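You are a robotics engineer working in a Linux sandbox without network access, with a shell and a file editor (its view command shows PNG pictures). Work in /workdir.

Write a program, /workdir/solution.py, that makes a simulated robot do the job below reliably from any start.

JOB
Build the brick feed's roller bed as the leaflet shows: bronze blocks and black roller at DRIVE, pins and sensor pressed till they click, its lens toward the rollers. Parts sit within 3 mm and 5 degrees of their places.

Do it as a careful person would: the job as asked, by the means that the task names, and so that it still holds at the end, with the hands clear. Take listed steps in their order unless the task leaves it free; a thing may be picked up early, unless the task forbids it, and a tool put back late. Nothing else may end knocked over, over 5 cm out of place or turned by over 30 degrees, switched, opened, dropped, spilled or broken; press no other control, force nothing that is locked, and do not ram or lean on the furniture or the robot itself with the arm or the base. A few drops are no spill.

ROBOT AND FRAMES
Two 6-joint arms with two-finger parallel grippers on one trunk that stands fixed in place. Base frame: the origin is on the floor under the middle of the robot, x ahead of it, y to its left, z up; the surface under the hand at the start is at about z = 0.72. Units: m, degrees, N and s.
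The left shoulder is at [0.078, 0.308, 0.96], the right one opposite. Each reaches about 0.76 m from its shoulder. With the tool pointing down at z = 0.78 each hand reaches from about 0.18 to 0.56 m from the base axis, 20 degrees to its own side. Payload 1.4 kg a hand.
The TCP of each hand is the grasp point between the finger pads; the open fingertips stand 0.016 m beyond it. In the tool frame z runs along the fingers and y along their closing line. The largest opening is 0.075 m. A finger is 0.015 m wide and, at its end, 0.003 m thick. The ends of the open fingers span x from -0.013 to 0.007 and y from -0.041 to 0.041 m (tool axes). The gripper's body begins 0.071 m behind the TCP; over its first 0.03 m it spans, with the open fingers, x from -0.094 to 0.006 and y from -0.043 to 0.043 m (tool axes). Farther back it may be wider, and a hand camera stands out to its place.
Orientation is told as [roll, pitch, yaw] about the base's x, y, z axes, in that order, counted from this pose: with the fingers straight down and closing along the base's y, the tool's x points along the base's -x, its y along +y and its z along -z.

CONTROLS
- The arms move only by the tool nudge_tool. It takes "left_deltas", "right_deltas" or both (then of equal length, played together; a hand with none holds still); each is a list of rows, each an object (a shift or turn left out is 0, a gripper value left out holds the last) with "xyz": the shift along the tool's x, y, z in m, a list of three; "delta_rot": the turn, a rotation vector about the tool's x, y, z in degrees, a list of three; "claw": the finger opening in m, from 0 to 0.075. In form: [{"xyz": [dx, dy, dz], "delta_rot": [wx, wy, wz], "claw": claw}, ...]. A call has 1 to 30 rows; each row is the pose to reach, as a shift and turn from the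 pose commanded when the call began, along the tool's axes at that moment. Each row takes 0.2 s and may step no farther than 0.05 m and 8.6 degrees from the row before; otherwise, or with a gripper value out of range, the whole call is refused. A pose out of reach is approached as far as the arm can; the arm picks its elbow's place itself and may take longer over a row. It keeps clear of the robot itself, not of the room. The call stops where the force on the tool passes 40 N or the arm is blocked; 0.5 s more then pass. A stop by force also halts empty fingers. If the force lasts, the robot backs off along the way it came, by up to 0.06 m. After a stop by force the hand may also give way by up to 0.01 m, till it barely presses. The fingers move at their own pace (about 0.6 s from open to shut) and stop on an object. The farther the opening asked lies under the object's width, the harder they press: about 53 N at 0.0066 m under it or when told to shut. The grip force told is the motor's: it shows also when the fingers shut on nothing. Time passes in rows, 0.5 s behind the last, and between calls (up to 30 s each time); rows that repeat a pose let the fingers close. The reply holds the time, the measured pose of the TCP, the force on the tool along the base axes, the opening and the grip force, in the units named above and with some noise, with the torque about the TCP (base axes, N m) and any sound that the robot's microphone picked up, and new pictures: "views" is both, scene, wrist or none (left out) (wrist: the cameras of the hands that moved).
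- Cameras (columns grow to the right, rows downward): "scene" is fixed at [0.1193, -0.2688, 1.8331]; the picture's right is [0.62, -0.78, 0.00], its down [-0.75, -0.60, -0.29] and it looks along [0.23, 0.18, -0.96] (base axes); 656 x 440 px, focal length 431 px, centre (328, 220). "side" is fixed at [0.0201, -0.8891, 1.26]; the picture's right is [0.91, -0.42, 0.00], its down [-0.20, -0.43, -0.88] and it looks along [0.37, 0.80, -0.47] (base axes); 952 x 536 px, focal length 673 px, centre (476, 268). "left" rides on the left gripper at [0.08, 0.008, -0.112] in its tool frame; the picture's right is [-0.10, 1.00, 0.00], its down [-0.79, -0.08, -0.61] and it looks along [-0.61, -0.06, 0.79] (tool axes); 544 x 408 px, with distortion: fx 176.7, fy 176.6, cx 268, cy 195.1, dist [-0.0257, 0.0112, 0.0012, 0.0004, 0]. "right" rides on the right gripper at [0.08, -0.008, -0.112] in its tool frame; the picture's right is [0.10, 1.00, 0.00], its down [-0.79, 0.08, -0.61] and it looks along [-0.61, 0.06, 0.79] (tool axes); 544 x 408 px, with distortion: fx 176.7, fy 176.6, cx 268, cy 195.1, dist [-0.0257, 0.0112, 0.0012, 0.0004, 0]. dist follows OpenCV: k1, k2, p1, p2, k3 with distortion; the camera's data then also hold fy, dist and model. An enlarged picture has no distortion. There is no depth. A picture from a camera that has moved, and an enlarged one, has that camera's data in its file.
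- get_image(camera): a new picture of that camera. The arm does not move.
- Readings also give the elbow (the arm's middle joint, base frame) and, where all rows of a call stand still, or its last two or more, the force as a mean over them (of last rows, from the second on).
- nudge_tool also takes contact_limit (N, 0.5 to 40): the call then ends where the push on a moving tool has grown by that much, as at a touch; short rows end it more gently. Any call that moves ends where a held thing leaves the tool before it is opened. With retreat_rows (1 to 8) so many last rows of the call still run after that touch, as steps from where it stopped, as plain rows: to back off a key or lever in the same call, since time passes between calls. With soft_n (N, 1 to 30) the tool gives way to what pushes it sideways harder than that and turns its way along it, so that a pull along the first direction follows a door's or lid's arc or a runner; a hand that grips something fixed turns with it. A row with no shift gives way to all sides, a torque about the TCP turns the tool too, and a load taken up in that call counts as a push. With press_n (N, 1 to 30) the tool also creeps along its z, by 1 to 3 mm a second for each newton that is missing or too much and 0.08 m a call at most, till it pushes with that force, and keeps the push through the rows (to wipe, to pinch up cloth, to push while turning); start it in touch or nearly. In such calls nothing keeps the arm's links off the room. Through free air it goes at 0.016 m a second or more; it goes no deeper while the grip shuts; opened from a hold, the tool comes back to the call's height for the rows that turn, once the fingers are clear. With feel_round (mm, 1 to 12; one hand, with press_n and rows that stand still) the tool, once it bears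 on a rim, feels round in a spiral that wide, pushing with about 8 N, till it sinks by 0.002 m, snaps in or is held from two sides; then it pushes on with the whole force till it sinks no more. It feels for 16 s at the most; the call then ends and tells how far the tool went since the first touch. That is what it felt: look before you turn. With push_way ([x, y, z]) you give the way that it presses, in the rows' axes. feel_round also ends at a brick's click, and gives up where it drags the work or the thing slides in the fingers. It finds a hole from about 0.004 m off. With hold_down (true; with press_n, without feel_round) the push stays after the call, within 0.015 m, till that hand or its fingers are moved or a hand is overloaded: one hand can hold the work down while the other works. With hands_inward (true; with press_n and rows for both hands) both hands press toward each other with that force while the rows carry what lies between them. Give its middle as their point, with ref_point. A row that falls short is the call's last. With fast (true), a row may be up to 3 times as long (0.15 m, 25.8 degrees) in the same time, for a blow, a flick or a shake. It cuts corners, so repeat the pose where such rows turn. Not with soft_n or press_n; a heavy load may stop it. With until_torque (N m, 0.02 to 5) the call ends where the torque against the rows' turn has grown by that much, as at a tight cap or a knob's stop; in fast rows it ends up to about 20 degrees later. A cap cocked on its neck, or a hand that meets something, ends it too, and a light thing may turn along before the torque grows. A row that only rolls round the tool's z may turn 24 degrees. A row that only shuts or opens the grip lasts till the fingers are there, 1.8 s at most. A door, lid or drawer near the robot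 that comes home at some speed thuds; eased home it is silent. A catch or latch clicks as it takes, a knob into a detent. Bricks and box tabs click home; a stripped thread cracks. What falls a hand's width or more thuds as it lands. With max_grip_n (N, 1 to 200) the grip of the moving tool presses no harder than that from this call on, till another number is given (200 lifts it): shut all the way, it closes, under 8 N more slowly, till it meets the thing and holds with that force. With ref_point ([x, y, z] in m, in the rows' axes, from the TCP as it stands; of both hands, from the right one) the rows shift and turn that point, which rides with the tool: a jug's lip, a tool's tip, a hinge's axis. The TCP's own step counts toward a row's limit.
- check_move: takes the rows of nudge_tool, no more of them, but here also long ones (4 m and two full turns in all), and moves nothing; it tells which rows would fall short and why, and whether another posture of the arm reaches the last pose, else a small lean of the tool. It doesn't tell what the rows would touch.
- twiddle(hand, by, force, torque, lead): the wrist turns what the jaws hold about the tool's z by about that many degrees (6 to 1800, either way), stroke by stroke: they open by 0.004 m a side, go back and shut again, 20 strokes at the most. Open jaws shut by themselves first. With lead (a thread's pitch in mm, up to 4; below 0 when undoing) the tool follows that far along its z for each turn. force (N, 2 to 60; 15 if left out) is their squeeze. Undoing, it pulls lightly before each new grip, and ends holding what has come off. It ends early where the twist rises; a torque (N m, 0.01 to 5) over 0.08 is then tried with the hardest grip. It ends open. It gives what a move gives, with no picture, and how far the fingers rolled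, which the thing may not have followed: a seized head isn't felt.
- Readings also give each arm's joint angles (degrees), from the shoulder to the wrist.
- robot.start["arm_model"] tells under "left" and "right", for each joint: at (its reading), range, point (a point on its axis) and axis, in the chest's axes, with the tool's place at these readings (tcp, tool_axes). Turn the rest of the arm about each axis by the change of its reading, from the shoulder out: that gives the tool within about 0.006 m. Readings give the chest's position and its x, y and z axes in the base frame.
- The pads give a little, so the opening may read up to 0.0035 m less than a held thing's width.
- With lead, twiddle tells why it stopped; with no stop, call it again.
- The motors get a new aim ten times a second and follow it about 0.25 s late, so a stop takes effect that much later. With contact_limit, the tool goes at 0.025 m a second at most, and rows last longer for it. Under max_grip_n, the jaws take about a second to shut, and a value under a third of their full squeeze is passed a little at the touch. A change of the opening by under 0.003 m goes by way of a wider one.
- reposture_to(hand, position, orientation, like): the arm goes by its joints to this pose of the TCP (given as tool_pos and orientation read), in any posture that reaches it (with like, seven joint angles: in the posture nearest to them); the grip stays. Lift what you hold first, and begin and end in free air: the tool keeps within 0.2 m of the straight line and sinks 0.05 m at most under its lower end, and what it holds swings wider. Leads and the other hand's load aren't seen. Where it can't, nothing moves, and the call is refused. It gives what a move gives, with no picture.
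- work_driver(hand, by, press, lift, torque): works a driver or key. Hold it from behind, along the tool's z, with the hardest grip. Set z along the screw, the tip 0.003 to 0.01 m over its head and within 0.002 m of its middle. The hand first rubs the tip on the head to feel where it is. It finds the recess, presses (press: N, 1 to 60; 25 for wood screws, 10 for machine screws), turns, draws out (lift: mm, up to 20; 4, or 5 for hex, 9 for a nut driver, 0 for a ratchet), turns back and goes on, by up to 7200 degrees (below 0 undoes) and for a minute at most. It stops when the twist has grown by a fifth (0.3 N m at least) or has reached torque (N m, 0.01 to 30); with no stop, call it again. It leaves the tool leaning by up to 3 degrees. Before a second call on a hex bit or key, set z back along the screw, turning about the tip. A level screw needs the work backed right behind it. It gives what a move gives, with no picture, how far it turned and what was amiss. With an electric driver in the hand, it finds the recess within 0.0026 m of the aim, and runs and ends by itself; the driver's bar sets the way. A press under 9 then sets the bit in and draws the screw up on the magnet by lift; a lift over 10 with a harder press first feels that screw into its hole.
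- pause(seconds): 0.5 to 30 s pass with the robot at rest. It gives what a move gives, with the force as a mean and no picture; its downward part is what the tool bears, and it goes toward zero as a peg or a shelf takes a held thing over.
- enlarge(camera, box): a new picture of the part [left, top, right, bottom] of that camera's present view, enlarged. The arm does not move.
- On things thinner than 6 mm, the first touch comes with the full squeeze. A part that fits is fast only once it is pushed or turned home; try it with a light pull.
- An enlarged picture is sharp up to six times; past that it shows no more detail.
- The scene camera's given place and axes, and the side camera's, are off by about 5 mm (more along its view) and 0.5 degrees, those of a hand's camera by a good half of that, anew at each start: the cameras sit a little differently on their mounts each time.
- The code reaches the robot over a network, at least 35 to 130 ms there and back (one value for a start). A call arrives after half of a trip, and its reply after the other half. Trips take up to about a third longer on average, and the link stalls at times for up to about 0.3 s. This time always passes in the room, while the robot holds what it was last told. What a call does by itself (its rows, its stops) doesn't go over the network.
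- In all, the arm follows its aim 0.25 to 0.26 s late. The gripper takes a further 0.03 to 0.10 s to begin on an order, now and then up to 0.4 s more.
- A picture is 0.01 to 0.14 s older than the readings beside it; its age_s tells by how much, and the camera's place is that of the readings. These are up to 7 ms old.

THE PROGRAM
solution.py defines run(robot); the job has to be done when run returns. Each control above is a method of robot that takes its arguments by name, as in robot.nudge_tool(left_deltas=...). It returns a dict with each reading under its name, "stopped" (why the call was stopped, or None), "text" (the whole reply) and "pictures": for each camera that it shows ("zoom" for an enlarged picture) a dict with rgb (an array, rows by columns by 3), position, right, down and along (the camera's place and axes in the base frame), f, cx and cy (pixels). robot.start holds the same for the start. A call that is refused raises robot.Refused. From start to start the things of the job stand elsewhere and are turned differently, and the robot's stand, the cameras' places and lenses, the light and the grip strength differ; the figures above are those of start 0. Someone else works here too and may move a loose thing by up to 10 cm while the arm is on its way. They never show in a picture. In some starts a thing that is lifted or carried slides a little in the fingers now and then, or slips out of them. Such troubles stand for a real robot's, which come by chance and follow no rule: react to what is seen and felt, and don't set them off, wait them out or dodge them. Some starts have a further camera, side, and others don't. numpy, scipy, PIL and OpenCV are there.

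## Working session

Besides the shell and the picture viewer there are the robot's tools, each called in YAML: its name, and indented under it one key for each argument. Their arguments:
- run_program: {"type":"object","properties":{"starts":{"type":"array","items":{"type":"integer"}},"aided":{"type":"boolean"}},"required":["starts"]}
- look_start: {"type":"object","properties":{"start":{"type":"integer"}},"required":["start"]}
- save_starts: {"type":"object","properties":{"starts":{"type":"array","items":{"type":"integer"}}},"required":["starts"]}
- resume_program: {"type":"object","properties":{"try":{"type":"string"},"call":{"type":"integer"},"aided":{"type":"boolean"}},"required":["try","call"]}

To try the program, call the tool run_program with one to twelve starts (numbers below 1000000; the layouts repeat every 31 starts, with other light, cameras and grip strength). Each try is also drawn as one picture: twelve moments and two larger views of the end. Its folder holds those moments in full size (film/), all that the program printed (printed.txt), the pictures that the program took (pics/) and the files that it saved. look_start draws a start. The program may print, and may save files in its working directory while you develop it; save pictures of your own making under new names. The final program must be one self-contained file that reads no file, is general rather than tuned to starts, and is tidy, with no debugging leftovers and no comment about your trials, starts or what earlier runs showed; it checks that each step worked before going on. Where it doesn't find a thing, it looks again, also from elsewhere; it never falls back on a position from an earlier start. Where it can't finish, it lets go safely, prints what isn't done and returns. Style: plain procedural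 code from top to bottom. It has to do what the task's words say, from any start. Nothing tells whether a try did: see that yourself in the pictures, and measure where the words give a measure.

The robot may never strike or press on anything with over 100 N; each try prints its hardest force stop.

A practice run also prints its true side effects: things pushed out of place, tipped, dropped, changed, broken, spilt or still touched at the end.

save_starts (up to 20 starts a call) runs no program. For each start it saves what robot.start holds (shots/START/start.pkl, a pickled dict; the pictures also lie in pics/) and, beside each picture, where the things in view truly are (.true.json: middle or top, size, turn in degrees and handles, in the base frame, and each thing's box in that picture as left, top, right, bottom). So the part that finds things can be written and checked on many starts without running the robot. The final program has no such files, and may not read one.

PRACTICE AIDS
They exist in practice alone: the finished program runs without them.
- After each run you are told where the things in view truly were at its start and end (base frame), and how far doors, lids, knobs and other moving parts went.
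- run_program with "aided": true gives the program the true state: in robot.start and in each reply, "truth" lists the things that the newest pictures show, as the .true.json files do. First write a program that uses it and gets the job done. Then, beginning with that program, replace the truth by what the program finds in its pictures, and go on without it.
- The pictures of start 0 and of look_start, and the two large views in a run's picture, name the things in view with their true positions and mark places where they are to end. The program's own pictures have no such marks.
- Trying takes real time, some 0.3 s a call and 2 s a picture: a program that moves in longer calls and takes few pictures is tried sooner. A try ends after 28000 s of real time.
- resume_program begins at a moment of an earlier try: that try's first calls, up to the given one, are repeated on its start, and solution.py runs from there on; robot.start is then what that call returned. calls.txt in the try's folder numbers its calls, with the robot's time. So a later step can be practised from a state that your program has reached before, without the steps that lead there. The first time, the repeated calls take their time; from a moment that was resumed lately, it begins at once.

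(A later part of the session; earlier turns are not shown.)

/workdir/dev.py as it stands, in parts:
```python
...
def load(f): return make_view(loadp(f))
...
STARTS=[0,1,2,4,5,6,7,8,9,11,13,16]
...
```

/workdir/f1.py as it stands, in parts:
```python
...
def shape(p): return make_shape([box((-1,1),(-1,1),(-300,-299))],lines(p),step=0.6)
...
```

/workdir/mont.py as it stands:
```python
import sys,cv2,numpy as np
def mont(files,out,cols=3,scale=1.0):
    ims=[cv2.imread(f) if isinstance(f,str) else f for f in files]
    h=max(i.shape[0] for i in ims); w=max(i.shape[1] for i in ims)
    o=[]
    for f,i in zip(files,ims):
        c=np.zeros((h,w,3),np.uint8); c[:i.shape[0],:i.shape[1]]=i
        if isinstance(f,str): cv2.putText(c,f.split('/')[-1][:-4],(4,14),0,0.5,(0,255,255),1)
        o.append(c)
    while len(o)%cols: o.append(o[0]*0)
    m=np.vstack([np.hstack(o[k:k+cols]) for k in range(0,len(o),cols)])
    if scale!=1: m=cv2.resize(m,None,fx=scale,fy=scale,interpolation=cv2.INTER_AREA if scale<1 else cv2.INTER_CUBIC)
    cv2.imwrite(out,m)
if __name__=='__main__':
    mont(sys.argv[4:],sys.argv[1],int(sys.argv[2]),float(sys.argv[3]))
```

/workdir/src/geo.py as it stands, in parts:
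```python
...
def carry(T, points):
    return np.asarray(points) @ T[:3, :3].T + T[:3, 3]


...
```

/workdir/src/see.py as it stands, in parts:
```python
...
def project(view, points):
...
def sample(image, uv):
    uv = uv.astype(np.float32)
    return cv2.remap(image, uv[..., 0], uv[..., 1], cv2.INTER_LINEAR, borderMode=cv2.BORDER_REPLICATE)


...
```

```bash
cd /workdir && cat src/job.py; cat dev.py t.py t3.py
```

```text
# ------------------------------------------------------------------ taking a part

VIEW_SIZE = {"block": 70, "pin": 75, "sensor": 85, "roller": 230, "bar": 230}
GRIP = {"block": 40, "pin": 40, "sensor": 40, "roller": 50, "bar": 50}


def backed_off(tool, millimetres):
    """The tool pose drawn back upward, between the planes of its fingers."""
    return pose(unit(EZ - tool[2, 1] * tool[:3, 1]) * millimetres * MM) @ tool


def lying_spread(thing, mm, degrees):
    """The covariance of a thing that lies on something."""
    reach = thing["shape"]["radius"] / MM
    return spread_in(spread_of((mm, mm, 0.7), (1, 1, min(degrees, 60 * mm / reach))), pose(thing["T"][:3, 3]), thing["T"])


def look_at(robot, hand, thing, mm=1.5):
    view = close_view(robot, hand, carry(thing["T"], thing["shape"]["middle"]), VIEW_SIZE[family(thing["kind"])] + 15 * mm)
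    if not sight(hand, view, thing, lying_spread(thing, mm, 2.5 * mm)):
        raise Mishap(f"a {thing['kind']} is not where it was")


def look_in_hand(robot, hand, view=None):
    """Finds how the held part sits in the fingers. False if it can't be made out."""
    arm, tool = ARMS[hand], true_pose(hand)
    thing = arm["held"]
    tries = [(1, 0)] if view else [(1, 0), (3, 0)] + [(3, swing) for swing in (20, -20, 45, -45)]
    view = view or close_view(robot, hand, carry(tool @ arm["grip"], thing["shape"]["middle"]), VIEW_SIZE[family(thing["kind"])])
    for play, swing in tries:
        T = tool @ shift(z=10) @ turn(EY, swing) @ shift(z=-10) @ arm["grip"]
        spread = spread_in(spread_of((1.5 * play, 0.5, 1.5 * play), (1.5, 3 * play, 1.5)), tool @ shift(z=10), T)
        seen, _, share = locate(view, thing["shape"], T, spread, in_the_way(hand, thing), 3 * play)
        if share > 0.65:
            arm["grip"], thing["T"] = inverse(tool) @ seen, seen
            return True
    return False


def check_hold(robot, hand):
    if not look_in_hand(robot, hand):
        raise Mishap(f"a {ARMS[hand]['held']['kind']} is not in the fingers as it should be")


def pick(robot, thing, to_go):
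    """Takes a part in the way that is cheapest to finish from. Gives the hand that holds it."""
    _, hand, tool, width, opening = best_grasp(thing, to_go)
    arm = ARMS[hand]
    park(robot, "left" if hand == "right" else "right")
    if not arm.get("calibrated"):
        calibrate(robot, hand)
    travel(robot, hand, backed_off(tool, 55), opening)
    look_at(robot, hand, thing, 2.5)
    cost, hand, tool, width, opening = best_grasp(thing, to_go, [hand], tool)
    if not np.isfinite(cost):
        raise Mishap(f"a {thing['kind']} can't be taken as planned")
    grasp = inverse(thing["T"]) @ tool
    glide(robot, hand, backed_off(tool, 28), claw=opening)
    look_at(robot, hand, thing)
    tool = thing["T"] @ grasp
    settle(robot, hand, backed_off(tool, 22), (1.3, 1.3, 5))
    glide(robot, hand, backed_off(tool, 1), 0.2)
    settle(robot, hand, tool, (2, 2, 1.6))
    note("grasp miss", inverse(tool) @ true_pose(hand), tool)
    squeeze(robot, hand, 0, max_grip_n=GRIP[family(thing["kind"])])
    if not width - 4.5 < arm["width"] < width + 6:
        raise Mishap(f"the fingers missed a {thing['kind']}")
    grip = inverse(true_pose(hand)) @ thing["T"]
    grip[:3, :3] = Rotation.align_vectors([EY], [grip[:3, :3] @ closing_axis(thing["kind"], grip)])[0].as_matrix() @ grip[:3, :3]
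    grip[1, 3] = 0
    arm.update(held=thing, grip=grip)
    glide(robot, hand, raised(true_pose(hand), 35))
    check_hold(robot, hand)
    return hand


def closing_axis(name, grip):
    """The direction in a held part's frame along which the fingers lie flat on it."""
    if family(name) in ("pin", "roller"):
        return unit(grip[1, :3] * ((1, 1, 0) if name == "pin" else (0, 1, 1)))
    return max((sign * axis for axis, _, _ in HOLDS[family(name)] for sign in (1, -1)), key=lambda axis: axis @ grip[1, :3])


# ------------------------------------------------------------------ putting a part down or in

def held_pose(hand):
    return true_pose(hand) @ ARMS[hand]["grip"]


def let_go(robot, hand):
    arm = ARMS[hand]
    ease(robot, hand)
    arm["held"]["T"], arm["held"] = held_pose(hand), None
    squeeze(robot, hand, min(arm["width"] + 9, 75), max_grip_n=200)
    glide(robot, hand, backed_off(true_pose(hand), 35), 0.3)


def put_down(robot, hand, T):
    """Sets the held part on the bench at the pose T."""
    arm = ARMS[hand]
    travel(robot, hand, raised(T, 25) @ inverse(arm["grip"]))
    look_in_hand(robot, hand)
    thing, free = arm["held"], arm["force"][2]
    for depth in (-2, 1.5, 4, 7):
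        glide(robot, hand, raised(T, -depth) @ inverse(arm["grip"]), 0.2)
        if arm["force"][2] > free + 2.5 or depth > 0 and held_pose(hand)[2, 3] > T[2, 3] + (3 - depth) * MM:
            break
    note("set down", inverse(T) @ held_pose(hand), T)
    let_go(robot, hand)
    thing["T"] = righted(thing)


def righted(thing):
    """The resting pose that a part on the bench falls to."""
    T, rests = thing["T"], KINDS[thing["kind"]]["rests"]
    ups = [sign * rest[2, :3] for rest in rests for sign in (1, -1)]
    if family(thing["kind"]) in ("pin", "roller"):
        ups = [unit(T[2, :3] * ((1, 1, 0) if thing["kind"] == "pin" else (0, 1, 1)))]
    up = max(ups, key=lambda u: u @ T[2, :3])
    return resting(thing["shape"], pose(T[:3, 3], Rotation.align_vectors([EZ], [T[:3, :3] @ up])[0].as_matrix() @ T[:3, :3]), BENCH)


def take_aim(robot, hand, place):
    """Looks at the frame and the held part together."""
    arm = ARMS[hand]
    view = close_view(robot, hand, (held_pose(hand)[:3, 3] + place[:3, 3]) / 2, max(150, VIEW_SIZE[family(arm["held"]["kind"])]))
    if not sight(hand, view, WORLD["frame"], spread_of(0.05, 0.02), 0.5):
        raise Mishap("the hand's camera does not find the frame")
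    if not look_in_hand(robot, hand, view):
        check_hold(robot, hand)


# For each kind: how far below its middle the part goes in first, how far to each side, and how far it then has to sink (mm).
ENTRY = {"block": (13, 0, 26), "roller": (0, 70, 14), "bar": (5, 60, 8), "pin": (28.6, 0, 20), "sensor": (20, 0, 11)}


def try_in(robot, hand, place, release, aim_off):
    """Lowers the held part, turned as in the pose release, and slides it about. True if it has entered its place."""
    arm, kind = ARMS[hand], family(ARMS[hand]["held"]["kind"])
    below, span, entry = ENTRY[kind]
    nose, seat = -below * MM * EZ * np.sign(release[2, 2] + 1e-6), carry(place, -below * MM * EZ)
    side = unit(release[:3, 2] * (1, 1, 0)) * (kind == "block")

    def tool(height, aside=0 * EZ):
        return pose(seat + height * MM * EZ + aside * MM - release[:3, :3] @ nose, release[:3, :3]) @ inverse(arm["grip"])

    def miss():
        return (carry(held_pose(hand), nose) - seat) / MM

    def entered():
        return miss()[2] + span * abs(held_pose(hand)[2, 0]) < entry - 4

    def push(height, aside, force):
        bear(robot, hand, tool(height, aside), force, carry(arm["grip"], nose))
        log("push", height, np.array(force), "->", miss(), "F", arm["force"])

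    if np.linalg.norm(miss()) > entry + 12 or np.linalg.norm(pose_twist(inverse(held_pose(hand)) @ release)[3:]) > 30 * DEG:
        travel(robot, hand, tool(entry + 25))
        take_aim(robot, hand, place)
    glide(robot, hand, tool(entry + 9, aim_off + 3 * side))
    take_aim(robot, hand, place)
    settle(robot, hand, tool(entry + 6, aim_off + 3 * side), (1.2 if kind == "block" else 0.8, 0.8, 3))
    log("hover", miss(), "F", arm["force"], "turn", pose_twist(held_pose(hand) @ inverse(release))[3:] / DEG)
    glide(robot, hand, tool(entry - 3, aim_off + 3 * side), 0.1)
    log("down", miss(), "F", arm["force"])
    way = 0 * EZ
    for step in range(4):
        if step or kind == "block":
            way = unit((miss() - aim_off) * (1, 1, 0) + 5 * side)
            push(entry - 1.5, aim_off, -(0.7 + 0.7 * step) * way - 0.3 * EZ)
        push(entry - 6, aim_off, -0.4 * way - EZ)
        if entered():
            break
    if entered():
        push(max((carry(release, nose) - seat)[2] / MM - 3, 0), miss() * (1, 1, 0), -EZ)
    take_aim(robot, hand, place)
    log("in at" if entered() else "stuck at", miss(), "turn", pose_twist(held_pose(hand) @ inverse(release))[3:] / DEG)
    if entered() and kind in ("pin", "sensor"):
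        for force in (3, 6, 10, 14, 18, 23):
            push(miss()[2], miss() * (1, 1, 0), -force * EZ)
        push(miss()[2], miss() * (1, 1, 0), -EZ)
        take_aim(robot, hand, place)
        log("pressed at", miss())
    return entered()


def work_in(robot, hand, place, maps):
    """Works the held part into its place, in a new way each time it sticks."""
    name = ARMS[hand]["held"]["kind"]
    goals = release_poses(name, place)
    for aim_off in ((0, 0), (0, 0), (1.5, 0), (-1.5, 0), (0, 1.5), (0, -1.5), (2.5, 0), (-2.5, 0)):
        k, cost = best_release(hand, goals, maps)
        if not np.isfinite(cost):
            break
        release = goals[k][0]
        log("PUT", hand, cost, inverse(WORLD["frame"]["T"]) @ release, "q", joints_to(hand, release @ inverse(ARMS[hand]["grip"])))
        if try_in(robot, hand, place, release, np.r_[aim_off, 0]):
            return
        goals[k] = (release, goals[k][1] + 0.15)
    raise Mishap(f"a {name} does not go in")


def check_seat(robot, hand, thing, place):
    """Whether a part sits in its place, as the hand's camera sees it."""
    view = close_view(robot, hand, place[:3, 3], max(130, VIEW_SIZE[family(thing["kind"])]))
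    sight(hand, view, WORLD["frame"], spread_of(0.05, 0.02), 0.5)
    place = min(alike(thing["kind"], place), key=lambda T: np.linalg.norm(pose_twist(inverse(T) @ thing["T"])[3:]))
    spread = spread_in(spread_of((0.7, 0.7, 5), 1.5), pose(place[:3, 3]), place)
    thing["T"], _, share = locate(view, thing["shape"], raised(place, 2), spread, in_the_way(hand, thing), 3)
    note("seat", inverse(place) @ thing["T"], place)
    thing["placed"] = share > 0.55 and np.abs(corners_of(thing["shape"], thing["T"]) - corners_of(thing["shape"], place)).max() < 2.5 * MM
    return thing["placed"]


# ------------------------------------------------------------------ the job

STEPS = ["bronze block", "nylon block", "drive roller", "steel roller", "bar", "pin", "sensor"]


def open_places(name):
    taken = [thing["T"][:3, 3] for thing in WORLD["things"] if thing["kind"] == name and thing.get("placed")]
    return [place for place in places_for(name) if all(np.linalg.norm(place[:3, 3] - spot) > 0.02 for spot in taken)]


def best_stopover(hand, stops, onward, maps):
    """Of the stopovers with their costs, the cheapest one for the held part: its pose and whole cost."""
    arm = ARMS[hand]
    name, shape = arm["held"]["kind"], arm["held"]["shape"]
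    axis = closing_axis(name, arm["grip"])
    square = pose(axes=Rotation.align_vectors([EY], [axis])[0].as_matrix()) if family(name) in ("pin", "roller") else np.eye(4)
    tilts = range(-TILTS[family(name)], TILTS[family(name)] + 1, ANGLE_STEP)
    ways = [(T @ square @ turn(axis, tilt), cost + abs(tilt) / 50) for T, cost in zip(stops, onward) if np.isfinite(cost) for tilt in tilts]
    if not ways:
        return None, np.inf
    k, cost = best_release(hand, [(raised(T, 1), cost) for T, cost in ways], maps)
    return resting(shape, ways[k][0], BENCH), cost


def move_one(robot, name):
    """Brings one part of a kind into its place, or a step nearer to it."""
    places, maps = open_places(name), obstacles()
    loose = [thing for thing in WORLD["things"] if thing["kind"] == name and not thing.get("placed")]
    if not loose:
        raise Mishap(f"a {name} is missing")
    for effort, fair in enumerate((1.7, 4, np.inf)):
        to_go, stops, onward = ways_on(name, places, maps, effort)
        cost, thing = min(((best_grasp(thing, to_go)[0], thing) for thing in loose), key=lambda pair: pair[0])
        if cost < fair:
            break
    else:
        raise Mishap(f"no way to take a {name}")
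    log("PLAN", name, cost, effort, thing["T"][:3, 3] * 1000)
    hand = pick(robot, thing, to_go)
    maps = obstacles(thing)
    direct, place = min(((best_release(hand, release_poses(name, place), maps)[1], place) for place in places), key=lambda pair: pair[0])
    if direct > 1.3:
        if not len(stops):
            _, stops, onward = ways_on(name, places, maps, 2)
        stop, roundabout = best_stopover(hand, stops, onward, maps)
        log("direct", direct, "roundabout", roundabout)
        if roundabout < direct:
            return put_down(robot, hand, stop)
    work_in(robot, hand, place, maps)
    let_go(robot, hand)
    if not check_seat(robot, hand, thing, place):
        raise Mishap(f"a {name} is not seated")


def free_hand(robot, hand):
    """Gets a hand empty and clear of everything after a mishap."""
    arm = ARMS[hand]
    if arm["width"] < 4:
        arm["held"] = None
    if not arm["held"]:
        squeeze(robot, hand, min(arm["width"] + 5, 75), max_grip_n=200)
    glide(robot, hand, raised(true_pose(hand), 35), 0.3, contact_limit=30)
    command(robot, hand, arm["q"] + arm["droop"])
    if arm["held"]:
        name, maps = arm["held"]["kind"], obstacles(arm["held"])
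        stops = stopovers(name, maps, rests_of(name))
        stop, cost = best_stopover(hand, stops, np.where(stops[:, 2, 2] > 0.9, 0, 1), maps)
        if not np.isfinite(cost):
            raise Mishap(f"nowhere to put a {name} down")
        put_down(robot, hand, stop)


def recover(robot):
    for hand, arm in ARMS.items():
        if arm["held"] or np.abs(arm["q"] - PARKED).max() > 6:
            free_hand(robot, hand)
    survey(robot)


def run(robot):
    if not resume():
        for hand in SIDE:
            wake(robot, hand)
        survey(robot)
    for name in dev_steps(STEPS):
        mishaps = 0
        while open_places(name) and mishaps < 3:
            try:
                move_one(robot, name)
                checkpoint()
            except Mishap as mishap:
                log("MISHAP", mishap)
                mishaps += 1
                if "no way" in str(mishap) or "missing" in str(mishap):
                    break
                recover(robot)
    for hand in SIDE:
        park(robot, hand)
import json,pickle,glob,sys,time,os
for _f in ('geo','see','arm','things','survey','room','motion','scene','plan','job'):
    if os.path.exists(f'/workdir/src/{_f}.py'): exec(compile(open(f'/workdir/src/{_f}.py').read(),f'src/{_f}.py','exec'))
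from mont import mont
np.set_printoptions(suppress=True,linewidth=200,precision=2)
def loadp(f):
    c=json.load(open(f[:-4]+'.json')); c['rgb']=cv2.imread(f)[:,:,::-1].copy(); return c
def load(f): return make_view(loadp(f))
def draw(view,things,others=(),scale=1.5,col=(0,0,255),im=None,gamma=1):
    if im is None: im=cv2.resize((255*(view['rgb'][:,:,::-1]/255.)**gamma).astype(np.uint8),None,fx=scale,fy=scale,interpolation=cv2.INTER_CUBIC)
    for k,(s,T) in enumerate(things):
        l=outline(view,s,T,list(others)+[t for j,t in enumerate(things) if j!=k],3000)
        for u in l['uv']:
            x,y=np.round((u+.5)*scale-.5).astype(int); im[y,x]=col
    return im
STARTS=[0,1,2,4,5,6,7,8,9,11,13,16]
def fake(s):
    "world from the stored survey of a start"
    WORLD.clear(); WORLD['bench colour']={}
    v=pickle.load(open(f'/tmp/sv{s}.pkl','rb')); v['T'],F,th=pickle.load(open(f'/tmp/th{s}.pkl','rb'))
    for t in th: t['shape']=KINDS[t['kind']]['shape']
    WORLD['frame']={'kind':'frame','shape':FRAME,'T':F,'placed':True}; WORLD['things']=[WORLD['frame']]+th
    for h in SIDE: ARMS[h]={'q':np.array([-55.,15,95,70,90,0]),'model':np.zeros(18),'held':None}
    map_ground(v,'scene',arm_pixels(v)); return v
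def hmap():
    h=obstacles()[150:900,150:1450,0]; return cv2.applyColorMap(np.clip(np.sqrt(h)*24,0,255).astype(np.uint8),cv2.COLORMAP_TURBO)[::-1,::-1]
exec(open('dev.py').read())
ims=[]
for s in (map(int,sys.argv[1:]) if sys.argv[1:] else STARTS):
    WORLD['bench colour']={}
    v=pickle.load(open(f'/tmp/sv{s}.pkl','rb')); _,F,tr=pickle.load(open(f'/tmp/lv{s}.pkl','rb')); t0=time.time()
    m=colour_masks(v,'scene'); T=find_frame(v,m); v['T']=F@inverse(T)@v['T']; t1=time.time()
    cube=box(*[(-60,60)]*3)*MM; blind=silhouette(v,[({'pieces':[np.vstack([cube+np.array(a)*(1,k,1),cube+np.array(b)*(1,k,1)]) for k in (1,-1) for a,b in (((.06,.3,.9),(.11,.37,1.216)),((.11,.37,1.216),(.255,.58,1.19)),((.255,.58,1.19),(.23,.54,.99)))]},np.eye(4))])
    fr={'kind':'frame','shape':FRAME,'T':F}
    th=find_things(v,'scene',{k:KINDS[k]['count'] for k in KINDS},[fr],blind)
    print(s,'%.1f %.1f s'%(t1-t0,time.time()-t1),len(th),' '.join('%s%d'%(t['kind'][0],100*t['sure']) for t in th))
    er=[]
    for t in tr:
        if 'pin' in t['name']: continue
        b=min(th,key=lambda x:np.linalg.norm(x['T'][:3,3]-t['centre'])); er.append(np.abs(b['T'][:3,3]-t['centre']).max()/MM)
        if b['T'][2,2]<0.9 and 'roller' not in t['name']: er[-1]=-99
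    print('    ',np.round(er).astype(int),[int(np.degrees(np.arccos(t['T'][2,2]))) for t in th if t['kind'] in('pin','sensor')],[int((t['T'][2,3]-BENCH)/MM) for t in th if t['kind'] in('pin','sensor')])
    pickle.dump((v['T'],F,th),open(f'/tmp/th{s}.pkl','wb'))
    im=draw(v,solids(th),solids([fr]),1,(255,0,255)); p,c=large_areas(v,m,blind); im[p|c,0]=255; im[m['bench'],1]//=2
    g=np.stack(np.meshgrid(F[1,3]+np.arange(0.42,-0.4,-0.001),np.arange(0.82,0.2,-0.001)),-1)[...,::-1]
    ims.append(sample(im,project(v,np.dstack([g,np.full(g.shape[:2],0.72)]))))
mont(ims[:4],'pics/a.png',2)
exec(open('dev.py').read())
def lean(T): return '%d/%d'%(np.degrees(np.arccos(-T[2,2]))*np.sign(-T[2,0]+1e-6),np.degrees(np.arcsin(T[2,1])))
for s in map(int,sys.argv[1:]):
    fake(s); print('start',s,WORLD['frame']['T'][:2,3])
    for name in ['bronze block','nylon block','drive roller','steel roller','bar','pin','sensor']:
        places=places_for(name); out=[]; t0=time.time()
        while places:
            mine=[t for t in WORLD['things'] if t['kind']==name and not t.get('placed')]
            if not mine: out.append('missing'); break
            maps=obstacles()
            for effort in (0,1,2):
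                to_go,poses,onward=ways_on(name,places,maps,effort)
                plans=[best_grasp(t,to_go) for t in mine]; k=int(np.argmin([p[0] for p in plans]))
                if plans[k][0]<(1.5,4,9)[effort]: break
            c,h,tool,w,o=plans[k]; t=mine[k]
            r=np.linalg.norm(t['T'][:2,3]-(0.06,0.3*SIDE[h]))
            ARMS[h].update(grip=inverse(tool)@t['T'],width=w)
            cs=[best_release(h,release_poses(name,p),maps)[1] for p in places]; j=int(np.argmin(cs))
            out.append('%.1f%s%d(%s)'%(c,h[0],effort,lean(tool)) if np.isfinite(c) else 'NO(%.2f,%.2f)'%tuple(t['T'][:2,3]))
            t['T']=places.pop(j); t['placed']=True
        print('  ',name,'%.0fs'%(time.time()-t0),' '.join(out))
```

```bash
cd /workdir && ls runs | tail -12; grep -v "  see" runs/013_start9/log.txt | cut -c1-170 | head -120
```

```text
011_start5
012_start5
013_start0
013_start11
013_start13
013_start16
013_start2
013_start4
013_start5
013_start7
013_start8
013_start9
2   > nudge_tool l {'views': 'wrist'} F [-1.9 -1.  -1. ] w 75.10 g 0.10  
6   > nudge_tool r {'views': 'wrist'} F [ 0.   0.8 -1. ] w 75.20 g 0.00  
19 PLAN bronze block 0.26 0 [306.1 215.2 732.6]
33 grasp miss [-0.4 -0.1  1.4  0.1  0.1 -0.2]
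34   > nudge_tool l {'max_grip_n': 40} F [-0.2 -0.2  1.4] w 17.90 g 32.30  
36 PUT left 0.26 [-70.   90.   59.8   4.7  -4.7 -89.9] q [ 36.3  46.4  81.9  45.   94.3 -51.6]
42 hover [-4.2  0.6 31.5] F [ 0.1 -0.6 -1.6] turn [ 0.2  0.4 -0.1]
43 down [-1.9 -0.9 24.5] F [-1.4  1.4  0.9]
44 push 24.50 [ 0.7  0.1 -0.3] -> [ 1.8  0.8 24.1] F [-2.   0.9 -0.5]
45 push 20 [ 0.4  0.1 -1. ] -> [ 0.9  0.5 19.8] F [-0.6 -0.9 -0.8]
46 push 15.91 [-0. -0. -1.] -> [ 1.2  0.4 16.3] F [-0.3 -0.2  1. ]
47 in at [ 0.7 -0.9 16. ] turn [ 0.  -0.2 -0.1]
49   > nudge_tool l {'max_grip_n': 200} F [ 0.8 -0.2  0.6] w 26.90 g 0.10  
51 seat [ 0.   0.1 -0.8  0.8  0.2 -0.5]
51 checkpoint
51 PLAN bronze block 0.43 0 [350.  269.1 732.6]
57 grasp miss [-1.8  1.1 -0.  -0.   0.3  0.3]
58   > nudge_tool l {'max_grip_n': 40} F [-1.4  0.8  3.2] w 29.40 g 32.50  
60 PUT left 0.57 [70.  90.  59.8 -4.7 -4.7 89.9] q [ 25.3  56.4  65.   28.  102.3  23.9]
66 hover [-4.  -0.3 32.1] F [0.9 1.3 0.1] turn [-0.2  0.2 -0. ]
67 down [-3.2  1.1 24.4] F [-0.6 -0.5  0.2]
68 push 24.50 [ 0.7 -0.1 -0.3] -> [ 3.4  0.4 24.3] F [-3.   1.5 -0.4]
69 push 20 [ 0.4 -0.1 -1. ] -> [ 1.8  0.1 20.1] F [ 1.  -0.3  0.8]
70 push 15.91 [-0. -0. -1.] -> [ 2.2  0.7 15.1] F [-1.8  1.1  1. ]
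71 in at [ 1.6 -0.2 16.2] turn [0.2 0.1 0.1]
73   > nudge_tool l {'max_grip_n': 200} F [ 2.  -1.   1.3] w 38.30 g 0.00  
75 seat [ 0.3  0.3 -0.2  0.   0.1  0. ]
75 checkpoint
75 PLAN nylon block 0.26 0 [490.  308.6 732.9]
82 grasp miss [-1.1 -0.1 -1.1 -0.1  0.1  0. ]
83   > nudge_tool l {'max_grip_n': 40} F [-0.1 -0.3  0.2] w 17.70 g 32.50  
85 PUT left 0.26 [-70.   30.   59.8  -4.7  -4.7  89.9] q [ 40.   50.5  73.5  45.5  89.4 -48. ]
94 hover [-3.1  0.9 31.4] F [-0.2  0.1 -0.3] turn [0.2 0.1 0.2]
95 down [-0.4 -1.6 26.6] F [-0.7  0.1  0.8]
96 push 24.50 [ 0.7  0.2 -0.3] -> [ 2.2  0.6 24.7] F [-1.5  1.1  0.1]
97 push 20 [ 0.4  0.1 -1. ] -> [ 1.5  0.2 20.3] F [-1.2  0.   1.7]
98 push 15.91 [-0. -0. -1.] -> [ 1.3  0.4 18.9] F [-1.3  0.9  1.1]
99 in at [ 0.7 -1.3 17.8] turn [ 0.4 -0.4 -0.2]
101   > nudge_tool l {'max_grip_n': 200} F [-0.4  1.  -1. ] w 26.80 g 0.00  
103 seat [ 0.2 -1.  -1.2 -0.5  0.8  0.5]
103 checkpoint
103 PLAN nylon block 0.29 0 [574.7 359.1 732.9]
110 grasp miss [-0.6 -0.3  0.   0.1 -0.1 -0.1]
111   > nudge_tool l {'max_grip_n': 40} F [-0.1  0.   0.6] w 17.90 g 32.90  
113 PUT left 0.28 [-70.  -30.   59.8   4.7  -4.7 -89.9] q [ 41.7  49.7  75.3  34.4  78.9 -45.3]
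119 hover [-3.1  0.8 31.9] F [-1.5  0.9 -0.1] turn [ 0.   0.1 -0.1]
120 down [-1.9 -0.7 24.5] F [-1.2  1.2  1.8]
121 push 24.50 [ 0.7  0.1 -0.3] -> [ 2.8  0.8 23.1] F [-0.9 -0.1 -0.1]
122 push 20 [ 0.4  0.  -1. ] -> [ 1.6  0.4 18.1] F [ 0.8 -0.1  1. ]
123 push 15.91 [-0. -0. -1.] -> [ 1.9  0.6 16.6] F [-1.7 -0.1  1.2]
124 in at [ 0.6 -1.7 15. ] turn [ 0.1 -0.3 -0.3]
126   > nudge_tool l {'max_grip_n': 200} F [0.6 0.  0.8] w 26.90 g 0.10  
128 seat [-0.1 -1.9 -1.2 -0.8  0.5  0.1]
128 checkpoint
128 PLAN nylon block 0.34 0 [562.9 306.4 733.1]
137 grasp miss [-0.5 -1.3  0.5 -0.1 -0.1 -0.1]
138   > nudge_tool l {'max_grip_n': 40} F [-1.1 -0.3  0.2] w 18.20 g 33.00  
140 PUT left 0.30 [-70.  -90.   59.8  -4.7  -4.7  89.9] q [ 44.   53.4  70.9  27.7  72.8 -41.4]
144 hover [-3.6  0.7 34.1] F [-0.4  0.3  0.6] turn [ 0.   0.3 -0.1]
145 down [-2.2 -1.3 25. ] F [ 1.1 -0.9  1. ]
146 push 24.50 [ 0.7  0.1 -0.3] -> [ 1.9  1.4 24.4] F [-3.2  2.   1.1]
147 push 20 [ 0.4  0.1 -1. ] -> [ 1.2 -0.2 20.9] F [-0.3  0.8  1.7]
148 push 15.91 [-0. -0. -1.] -> [ 1.1 -0.5 17.6] F [-1.5  1.8  1.7]
149 in at [ 0.3 -1.5 16.5] turn [-0.  -0.3 -0.4]
151   > nudge_tool l {'max_grip_n': 200} F [0.4 0.4 0.6] w 26.90 g 0.10  
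153 seat [-0.3 -2.2 -1.5 -0.8  0.3  0.1]
153 checkpoint
153 PLAN nylon block 0.45 0 [557.9 256.5 733. ]
159 grasp miss [-0.6 -0.1  1.2 -0.   0.1  0.1]
160   > nudge_tool l {'max_grip_n': 40} F [-1.2  0.   0.4] w 29.30 g 32.20  
162 PUT left 0.41 [70.  30.  59.8 -4.7 -4.7 89.9] q [ 33.5  54.2  76.2   6.6 113.8  27.2]
168 hover [-2.6 -0.6 31.9] F [ 1.4 -0.8 -0.7] turn [-0.2 -0.1 -0. ]
169 down [-2.7 -0.4 25.1] F [-0.3 -1.3 -0.3]
170 push 24.50 [ 0.7  0.  -0.3] -> [ 1.7  0.9 24.5] F [-0.3  0.8  2.4]
171 push 20 [ 0.4  0.  -1. ] -> [ 0.6  0.2 18.3] F [ 0.1 -0.9  0.5]
172 push 15.91 [-0. -0. -1.] -> [ 1.   0.4 15.6] F [0.4 0.3 1.2]
173 in at [ 1.   0.3 16.7] turn [-0.  -0.2  0.2]
175   > nudge_tool l {'max_grip_n': 200} F [ 0.  -1.1  0. ] w 38.30 g 0.10  
177 seat [-0.   0.2 -0.  -0.2 -0.9 -0.2]
177 checkpoint
177 PLAN nylon block 0.54 0 [656.  256.  732.8]
183 grasp miss [-0.7  0.3  0.3  0.1  0.1  0. ]
184   > nudge_tool l {'max_grip_n': 40} F [-0.9 -0.2  1.2] w 29.20 g 31.80  
186 PUT left 0.44 [ 70.  -30.   59.8  -4.7  -4.7  89.9] q [ 40.   59.5  70.7   1.5 121.1  28.7]
192 hover [-2.1 -0.3 33.2] F [-1.6  1.3  1.3] turn [-0.2  0.   0.2]
193 down [-1.7 -0.9 24.6] F [-0.2 -0.8  2.6]
194 push 24.50 [ 0.7  0.1 -0.3] -> [ 0.9  2.5 25. ] F [-1.8  2.3  1.5]
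195 push 20 [ 0.4  0.1 -1. ] -> [ 1.2  0.2 22.6] F [-1.6  2.1  2. ]
196 push 24.50 [ 1.4 -0.1 -0.3] -> [ 3.8  1.7 24.4] F [-1.1  0.7  0.4]
197 push 20 [ 0.4 -0.  -1. ] -> [ 1.4  0.5 21. ] F [0.9 0.1 0.6]
198 push 15.91 [-0. -0. -1.] -> [ 2.2  1.5 16.8] F [ 0.9 -0.4  0.9]
199 in at [ 0.8  0.5 17.5] turn [0.1 0.1 0.3]
201   > nudge_tool l {'max_grip_n': 200} F [ 0.4 -1.3 -0.6] w 38.10 g 0.10  
203 seat [ 0.9  0.1 -0.2 -0.  -0.4 -0.1]
203 checkpoint
203 PLAN nylon block 0.80 0 [678.  346.2 732.8]
209 grasp miss [-1.8 -1.2 -0.6  0.   0.4 -0.1]
210   > nudge_tool l {'max_grip_n': 40} F [-0.5 -0.1  0.3] w 29.10 g 36.30  
212 PUT left 0.81 [ 70.  -90.   59.8  -4.7  -4.7  89.9] q [ 44.8  71.8  44.2  18.4 125.   33.4]
219 hover [-2.6 -0.3 33.6] F [-0.4 -0.8 -0.6] turn [ 0.1 -0.  -0.2]
220 down [-2.6 -0.1 25.1] F [ 1.1 -0.9  0.6]
221 push 24.50 [ 0.7  0.  -0.3] -> [ 2.5 -1.  30.4] F [-2.8  3.1  0.3]
222 push 20 [ 0.4  0.  -1. ] -> [ 0.4 -1.1 24.3] F [-2.6  2.6  1.7]
223 push 24.50 [ 1.4  0.3 -0.3] -> [ 4.7  2.4 24.4] F [ 1.2 -0.3 -1. ]
224 push 20 [ 0.4  0.1 -1. ] -> [ 2.1 -0.5 21.1] F [-0.7  1.4  0. ]
225 push 15.91 [-0. -0. -1.] -> [ 2.9 -0.4 19.2] F [-2.4  1.8  1.4]
226 in at [ 0.   0.1 19.9] turn [0.2 1.5 0.4]
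228   > nudge_tool l {'max_grip_n': 200} F [ 1.3 -1.5 -0.6] w 38.10 g 0.20  
230 seat [ 0.3 -0.1 -0.3 -0.1 -0.4  0. ]
230 checkpoint
230 PLAN drive roller 0.33 0 [ 417.7 -277.1  739. ]
247 grasp miss [ 0.2 -0.1  1.2  0.  -0.1 -0. ]
248   > nudge_tool r {'max_grip_n': 50} F [-1.8  0.4  1.6] w 35.40 g 53.80  
250 PUT right 0.25 [ 0.  90.  44.4 10.  -0.  -0. ] q [ 39.9  68.2  48.9  35.7 101.2  36.5]
259 hover [ 0.2  0.3 18. ] F [-1.9 -0.7 -3.9] turn [-0.1  0.2  0. ]
260 down [-0.7  0.6 11.4] F [ 1.   0.2 -2.5]
261 push 8 [-0. -0. -1.] -> [-0.3  0.6  6. ] F [ 0.2  0.4 -1.4]
262 push 0 [-0. -0. -1.] -> [-0.6  1.1  1.1] F [-0.9 -1.1  0. ]
263 in at [-0.3 -0.2 -0. ] turn [-0.1 -0.1 -0.2]
265   > nudge_tool r {'max_grip_n': 200} F [-0.9 -1.1 -0.4] w 44.20 g 0.10  
```

```bash
cd /workdir && grep -v "  see" runs/013_start2/log.txt | grep -v "  > nudge" | cut -c1-150 | head -130
```

```text
21 PLAN bronze block 0.29 0 [354.8 217.3 732.6]
36 grasp miss [-1.   0.1 -0.5  0.2  0.3 -0. ]
39 PUT left 0.28 [-70.   90.   59.8   4.7  -4.7 -89.9] q [ 31.3  51.8  71.   39.9  75.8 -59. ]
45 hover [-3.3  0.4 31.6] F [-0.4  0.1 -0.1] turn [0.1 0.  0.2]
46 down [-2.6 -0.3 23.8] F [-0.6  0.  -0.5]
47 push 24.50 [ 0.7  0.  -0.3] -> [ 1.   0.7 22.5] F [-2.7  0.9 -0.5]
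48 push 20 [ 0.4  0.  -1. ] -> [ 0.3  1.  17.7] F [ 0.5 -0.1 -0.8]
49 push 15.91 [-0. -0. -1.] -> [ 0.1  0.4 15.2] F [ 1.3 -0.3  0.9]
50 in at [ 0.5 -0.9 15.6] turn [-0.  -0.1 -0.4]
54 seat [ 0.1 -1.6 -2.3 -0.4  0.3  0.1]
54 checkpoint
54 PLAN bronze block 0.57 0 [371.3 165.5 732.6]
60 grasp miss [-0.1  0.3  1.1 -0.  -0.   0.1]
63 PUT left 0.66 [70.  90.  59.8 -4.7 -4.7 89.9] q [ 30.2  62.   63.5   6.7 112.   19. ]
69 hover [-2.4 -0.3 33.2] F [-0.9  0.9 -0.8] turn [ 0.2 -0.2 -0.1]
70 down [-2.1 -0.3 24.8] F [-0.8  0.1  0.3]
71 push 24.50 [ 0.7  0.  -0.3] -> [ 1.1  1.9 24.1] F [-2.8  1.3  0.6]
72 push 20 [ 0.4  0.  -1. ] -> [ 0.3  1.2 23. ] F [-2.3  0.1  1.9]
73 push 24.50 [ 1.4 -0.4 -0.3] -> [ 1.6  0.7 25.8] F [-3.7  1.1 -0.5]
74 push 20 [ 0.4 -0.1 -1. ] -> [-0.6 -0.7 19.6] F [ 0.1  0.2 -0.2]
75 push 15.91 [-0. -0. -1.] -> [-0.6 -0.6 14.5] F [0.3 0.  0.1]
76 in at [ 1.6  0.2 15.5] turn [-0.3  0.  -0.1]
80 seat [-0.2 -0.  -0.   0.1 -0.6 -0.9]
80 checkpoint
80 PLAN nylon block 0.36 0 [531.7 253.8 732.8]
86 grasp miss [-0.8 -0.6  0.3 -0.   0.3 -0.1]
89 PUT left 0.32 [-70.   30.   59.8  -4.7  -4.7  89.9] q [ 33.6  54.4  68.3  33.3  67.8 -54.6]
94 hover [-2.8  0.6 31.6] F [-0.1  0.4  0.2] turn [ 0.1 -0.2  0. ]
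95 down [-1.6  0.3 24.4] F [ 0.5 -0.5  0.4]
96 push 24.50 [ 0.7 -0.  -0.3] -> [ 2.   0.8 22.5] F [-1.2  1.1  0.3]
97 push 20 [ 0.4 -0.  -1. ] -> [ 0.9 -0.  16.3] F [-0.7  0.   1.1]
98 push 15.91 [-0. -0. -1.] -> [ 0.5  0.1 15.3] F [-3.   1.9  3.5]
99 in at [ 0.5 -0.9 16.1] turn [-0.1 -0.3 -0. ]
103 seat [ 0.1 -1.1 -1.  -0.7  0.1 -0.2]
103 checkpoint
103 PLAN nylon block 0.43 0 [501.1 204.3 732.9]
111 grasp miss [-0.8 -0.3 -1.1 -0.   0.1  0.1]
114 PUT left 0.35 [-70.  -30.   59.8   4.7  -4.7 -89.9] q [ 35.1  56.3  71.3  16.6  56.9 -47.5]
121 hover [-3.6 -0.5 32.4] F [ 2.2  0.1 -0.8] turn [0.  0.2 0.1]
122 down [-1.6 -0.9 27.5] F [-1.2  1.2  0.7]
123 push 24.50 [ 0.7  0.1 -0.3] -> [ 3.9  0.2 26.9] F [-2.2  0.8  0.9]
124 push 20 [ 0.4  0.1 -1. ] -> [ 3.1 -0.8 24.3] F [0.1 0.7 3.7]
125 push 24.50 [ 1.3  0.5 -0.3] -> [ 6.7  0.9 26.2] F [ 0.2 -0.9 -1. ]
126 push 20 [ 0.4  0.2 -1. ] -> [ 4.6 -0.5 24.5] F [0.2 0.4 1.1]
127 push 24.50 [ 1.3  1.6 -0.3] -> [ 6.7  1.3 25.5] F [-1.2 -1.9 -0.9]
128 push 20 [ 0.3  0.3 -1. ] -> [ 4.7 -0.3 24.5] F [-0.1  0.4  2. ]
129 push 24.50 [ 1.9  2.1 -0.3] -> [ 8.1  2.  25.8] F [ 0.7 -3.   0.5]
130 push 20 [ 0.3  0.3 -1. ] -> [ 4.9 -0.7 24.6] F [0.2 0.2 1.2]
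131 stuck at [ 5.8 -0.5 24.9] turn [-0.  -1.2 -0.2]
131 PUT left 0.49 [-70.  -30.   59.8  -4.7   4.7 -89.9] q [ 31.4  60.   67.1  16.5  45.2 -38.2]
134 hover [ 3.1 -0.5 33.1] F [ 1.2 -1.3  0.7] turn [-0.1  0.1 -0. ]
135 down [ 1.8 -0.1 24.5] F [-1.   0.1  1.5]
136 push 24.50 [-0.7  0.  -0.3] -> [-2.6 -1.3 21.8] F [ 2.8 -0.9  0.2]
137 push 20 [-0.4  0.  -1. ] -> [-1.5  0.8 20.5] F [-1.9  0.7  1.1]
138 push 15.91 [-0. -0. -1.] -> [-1.4  0.4 20.2] F [ 0.  -0.1  2.5]
139 in at [-0.2  1.  21.5] turn [-0.2  0.3  0.1]
143 seat [ 1.3  0.4 15.6 -0.8  8.4  1.8]
143 MISHAP a nylon block is not seated
161 PLAN nylon block 0.43 0 [509.8 -77.1 773.1]
171 MISHAP a nylon block is not where it was
188 PLAN nylon block 0.51 0 [510.5 -76.7 770.1]
191 MISHAP a nylon block is not where it was
209 PLAN drive roller 0.22 0 [ 463.8 -316.3  738. ]
217 grasp miss [ 0.6 -0.4 -0.7 -0.  -0.2 -0.1]
220 PUT right 0.15 [ 0.  90.  44.4 10.   0.  -0. ] q [ 35.   61.   64.7  16.4 102.1  33.4]
229 hover [ 0.6  3.3 19.3] F [-0.2 -0.3 -3.3] turn [ 0.4 -0.5 -0.1]
230 down [ 0.9  1.4 13.2] F [-0.5  0.8 -2.4]
231 push 8 [-0. -0. -1.] -> [-0.   0.5  8.8] F [ 1.2  0.4 -1.8]
232 push 0 [-0. -0. -1.] -> [0.  1.4 3.6] F [-1.5  0.1  0.9]
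233 in at [0.2 0.1 2.8] turn [-0.1  1.8  0.4]
237 seat [-0.5  0.5  0.1  0.2 -0.3  0.1]
237 checkpoint
237 PLAN steel roller 0.05 0 [ 530.5 -316.4  739. ]
248 grasp miss [ 0.  -0.6 -0.9 -0.1 -0.  -0.1]
251 PUT right 0.02 [  0.  -90.   44.4   0.    0.    0. ] q [17.7 55.9 69.1 31.8 96.7 15.9]
257 hover [-0.  -0.4 18.9] F [ 0.5 -0.3 -3.4] turn [-0.1 -0.  -0.1]
258 down [-1.6 -0.3  9.9] F [-1.7  0.1 -1.9]
259 push 8 [-0. -0. -1.] -> [-3.9 -1.1  3.6] F [-2.2 -0.8 -1.1]
260 push 0 [-0. -0. -1.] -> [-3.7 -1.3 -1.9] F [ 2.2  0.5 -2.1]
261 in at [-4.1 -0.8 -2.7] turn [-0.2  0.5  0.1]
265 seat [ -1.5  -0.1 -12.1   0.5   1.    0. ]
265 MISHAP a steel roller is not seated
282 PLAN steel roller 0.10 0 [ 596.4 -316.1  739.1]
288 grasp miss [ 1.1  0.2  1.5  0.  -0.3  0. ]
291 PUT right 0.03 [  0.  -90.   44.4   0.   15.7 179.3] q [17.9 56.  68.4 32.6 96.3 15.9]
300 hover [ 0.9  2.  22. ] F [1.5 2.1 3.5] turn [ 0.4 -0.4  0.1]
301 down [ 1.2  2.1 21.1] F [-0.3  2.   6.9]
302 push 8 [-0. -0. -1.] -> [ 1.2  2.2 19.9] F [-0.4  2.  11. ]
303 push 12.50 [-0.7 -1.2 -0.3] -> [ 1.6  0.4 20.4] F [-0.7  2.   7.7]
304 push 8 [-0.2 -0.4 -1. ] -> [ 1.8  1.8 19.6] F [-3.1  1.8  7.8]
305 push 12.50 [-1.5 -1.5 -0.3] -> [  1.8 -16.   18.5] F [-0.8 -0.6  5.6]
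306 push 8 [-0.3 -0.3 -1. ] -> [  0.5 -21.7  11.6] F [-1.1 -2.3  8.9]
307 push 12.50 [-0.1  2.8 -0.3] -> [  3.  -12.4  13.1] F [-1.5 -4.5  3.2]
308 push 8 [-0.   0.4 -1. ] -> [  3.1 -13.9  11.8] F [-1.9 -2.8  6.1]
309 stuck at [  4.  -16.6  14. ] turn [-3.1 -0.4 -1. ]
309 PUT right 0.09 [  0.  -90.   44.4   0.    0.  180. ] q [13.9 53.4 75.  25.2 84.1 16.3]
316 hover [ 2.1 -0.5 21. ] F [ 2.5 -2.8  3.1] turn [ 0.1 -0.3 -0.7]
317 down [ 1.9  0.1 20. ] F [-0.1 -4.7  6. ]
318 push 8 [-0. -0. -1.] -> [ 1.8  0.2 18.7] F [-2.8 -5.3  7.9]
319 push 12.50 [-1.4 -0.1 -0.3] -> [ 1.6  0.4 19.1] F [-0.3 -5.4  7.2]
320 push 8 [-0.4 -0.  -1. ] -> [ 1.9  0.4 18.6] F [-0.8 -4.9  9.7]
321 push 12.50 [-2.1 -0.4 -0.3] -> [ 1.7  0.5 19. ] F [ 1.7 -4.1  8.2]
322 push 8 [-0.4 -0.1 -1. ] -> [ 1.8  0.2 18.5] F [-2.3 -4.4  9.8]
323 push 12.50 [-2.8 -0.3 -0.3] -> [ 1.4  0.8 18.9] F [ 0.9 -4.9  7.5]
324 push 8 [-0.4 -0.  -1. ] -> [ 2.2  0.6 18.7] F [-0.6 -6.  11. ]
325 stuck at [ 2.9 -2.8 20.9] turn [ 0.4 -0.1  0. ]
325 PUT right 0.09 [  0.  -90.   44.4   0.   31.3 177.3] q [ 21.   58.3  64.8  35.5 104.3  16.2]
332 hover [-0.5  4.  19.6] F [-2.5  0.7 -1.6] turn [0.8 0.6 0.6]
333 down [ 0.6  5.  17.7] F [0.5 2.9 4.6]
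334 push 8 [-0. -0. -1.] -> [ 1.   5.  16.5] F [-1.6  3.5  4.8]
335 push 12.50 [ 0.1 -1.4 -0.3] -> [ 0.9  4.3 17.2] F [-2.1  3.6  3.8]
336 push 8 [ 0.  -0.4 -1. ] -> [ 1.   4.8 16.6] F [-4.1  1.9  3.8]
337 push 12.50 [ 0.2 -2.1 -0.3] -> [ 1.3  3.5 17.2] F [-3.4  3.   4. ]
338 push 8 [ 0.  -0.4 -1. ] -> [ 1.8  5.3 16.3] F [-1.1  3.8  6.3]
339 push 12.50 [-0.2 -2.8 -0.3] -> [ 1.7  3.5 17.1] F [-1.9  5.1  3.9]
340 push 8 [-0.  -0.4 -1. ] -> [ 2.3  5.6 15.9] F [-0.6  4.4  5.2]
341 stuck at [ 1.5 10.6 17.4] turn [0.7 0.4 0.6]
341 PUT right 0.17 [  0.  -90.   44.4   0.   15.7 179.3] q [16.8 54.  73.2 27.6 94.6 16.1]
348 hover [ 1.2 -0.1 21.2] F [-0.8 -0.7  2.1] turn [ 0.2 -0.5  0.1]
349 down [ 1.2  0.7 20.5] F [-0.6  1.   5.5]
350 push 8 [-0. -0. -1.] -> [ 1.2 11.2 14. ] F [0.9 2.  5.9]
351 push 12.50 [-0.3 -1.4 -0.3] -> [ 1.  10.4 14.8] F [0.1 3.6 3.2]
352 push 8 [-0.1 -0.4 -1. ] -> [ 1.1 11.  13.8] F [-0.7  2.1  7.1]
353 push 12.50 [-0.5 -2.  -0.3] -> [ 1.4 10.1 14.6] F [2.1 4.2 6.6]
354 push 8 [-0.1 -0.4 -1. ] -> [ 1.1 10.8 13.8] F [-2.5  1.2  4.9]
355 push 12.50 [-0.7 -2.7 -0.3] -> [ 1.   9.3 14.2] F [0.3 4.  5.7]
356 push 8 [-0.1 -0.4 -1. ] -> [ 1.1 10.8 13.7] F [-0.6  2.2  7.4]
357 stuck at [ 2.1 12.4 16.5] turn [2.3 0.6 0.6]
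357 PUT right 0.20 [  0.  -90.   44.4   0.   31.3 177.3] q [ 20.6  55.2  71.6  29.  105.2  15.6]
364 hover [-1.1 -1.1 21.5] F [-1.7  0.9  3.2] turn [-0.6  0.2  0.3]
```

```bash
cd /workdir && ls shots | tr '\n' ' ' && cat > q1.py <<'E'
import json,glob,numpy as np
for s in range(20):
    f=glob.glob(f'shots/{s}/pics/*scene*.true.json')
    if not f: continue
    t=json.load(open(f[0])); t=t['things'] if isinstance(t,dict) else t
    if s==0: print(t[0])
    out=[]
    for x in t:
        c=np.array(x.get('centre',x.get('middle',[0,0,0])))
        d=min(np.hypot(c[0]-.06,c[1]-.3),np.hypot(c[0]-.06,c[1]+.3))
        if d>0.665: out.append('%s(%d,%d) d%d yaw%s'%(x['name'][:9],c[0]*1000,c[1]*1000,d*1000,x.get('turn_deg',x.get('yaw',x.get('turn')))))
    print(s,out)
E
python q1.py
```

```text
0 1 10 11 12 13 14 15 16 17 18 19 2 3 4 5 6 7 8 9 {'name': 'bronze bearing block', 'centre': [0.24, 0.061, 0.733], 'size': [0.03, 0.018, 0.026], 'yaw': -116.0, 'tilt': 0, 'foot_top_z': [0.72, 0.746], 'box': [254, 227, 266, 242]}
0 ['nylon bea(746,74) d722 yaw-31.0']
1 ['nylon bea(768,250) d709 yaw100.0']
2 []
3 []
4 ['nylon bea(764,142) d721 yaw-107.0']
5 []
6 []
7 []
8 ['nylon bea(768,140) d725 yaw-127.0']
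9 []
10 []
11 ['nylon bea(794,211) d739 yaw-140.0']
12 []
13 ['nylon bea(686,50) d674 yaw-60.0']
14 ['nylon bea(740,328) d680 yaw90.0']
15 []
16 ['nylon bea(697,-28) d692 yaw75.0']
17 []
18 []
19 []
```

```bash
cd /workdir && export OMP_NUM_THREADS=1 && ls /tmp/*.pkl | tr '\n' ' '; cat > q2.py <<'E'
exec(open('dev.py').read())
ims=[]
for s in STARTS:
    v=pickle.load(open(f'/tmp/sv{s}.pkl','rb')); v['T'],F,th=pickle.load(open(f'/tmp/th{s}.pkl','rb'))
    g=np.stack(np.meshgrid(np.arange(0.17,-0.13,-0.0007),np.arange(-0.05,-0.23,-0.0007)),-1)[...,::-1]
    im=sample(v['rgb'][:,:,::-1].copy(),project(v,carry(F,np.dstack([g,np.full(g.shape[:2],0.01)]))))
    im=(255*(im/255.)**0.8).astype(np.uint8); cv2.putText(im,str(s),(4,18),0,0.6,(255,255,255),2); ims.append(im)
mont(ims,'pics/a.png',3)
E
python q2.py
```

```text
/tmp/P.pkl /tmp/lv0.pkl /tmp/lv1.pkl /tmp/lv11.pkl /tmp/lv13.pkl /tmp/lv16.pkl /tmp/lv2.pkl /tmp/lv4.pkl /tmp/lv5.pkl /tmp/lv6.pkl /tmp/lv7.pkl /tmp/lv8.pkl /tmp/lv9.pkl /tmp/sv0.pkl /tmp/sv1.pkl /tmp/sv11.pkl /tmp/sv13.pkl /tmp/sv16.pkl /tmp/sv2.pkl /tmp/sv4.pkl /tmp/sv5.pkl /tmp/sv6.pkl /tmp/sv7.pkl /tmp/sv8.pkl /tmp/sv9.pkl /tmp/th0.pkl /tmp/th1.pkl /tmp/th11.pkl /tmp/th13.pkl /tmp/th16.pkl /tmp/th2.pkl /tmp/th4.pkl /tmp/th5.pkl /tmp/th6.pkl /tmp/th7.pkl /tmp/th8.pkl /tmp/th9.pkl 
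```

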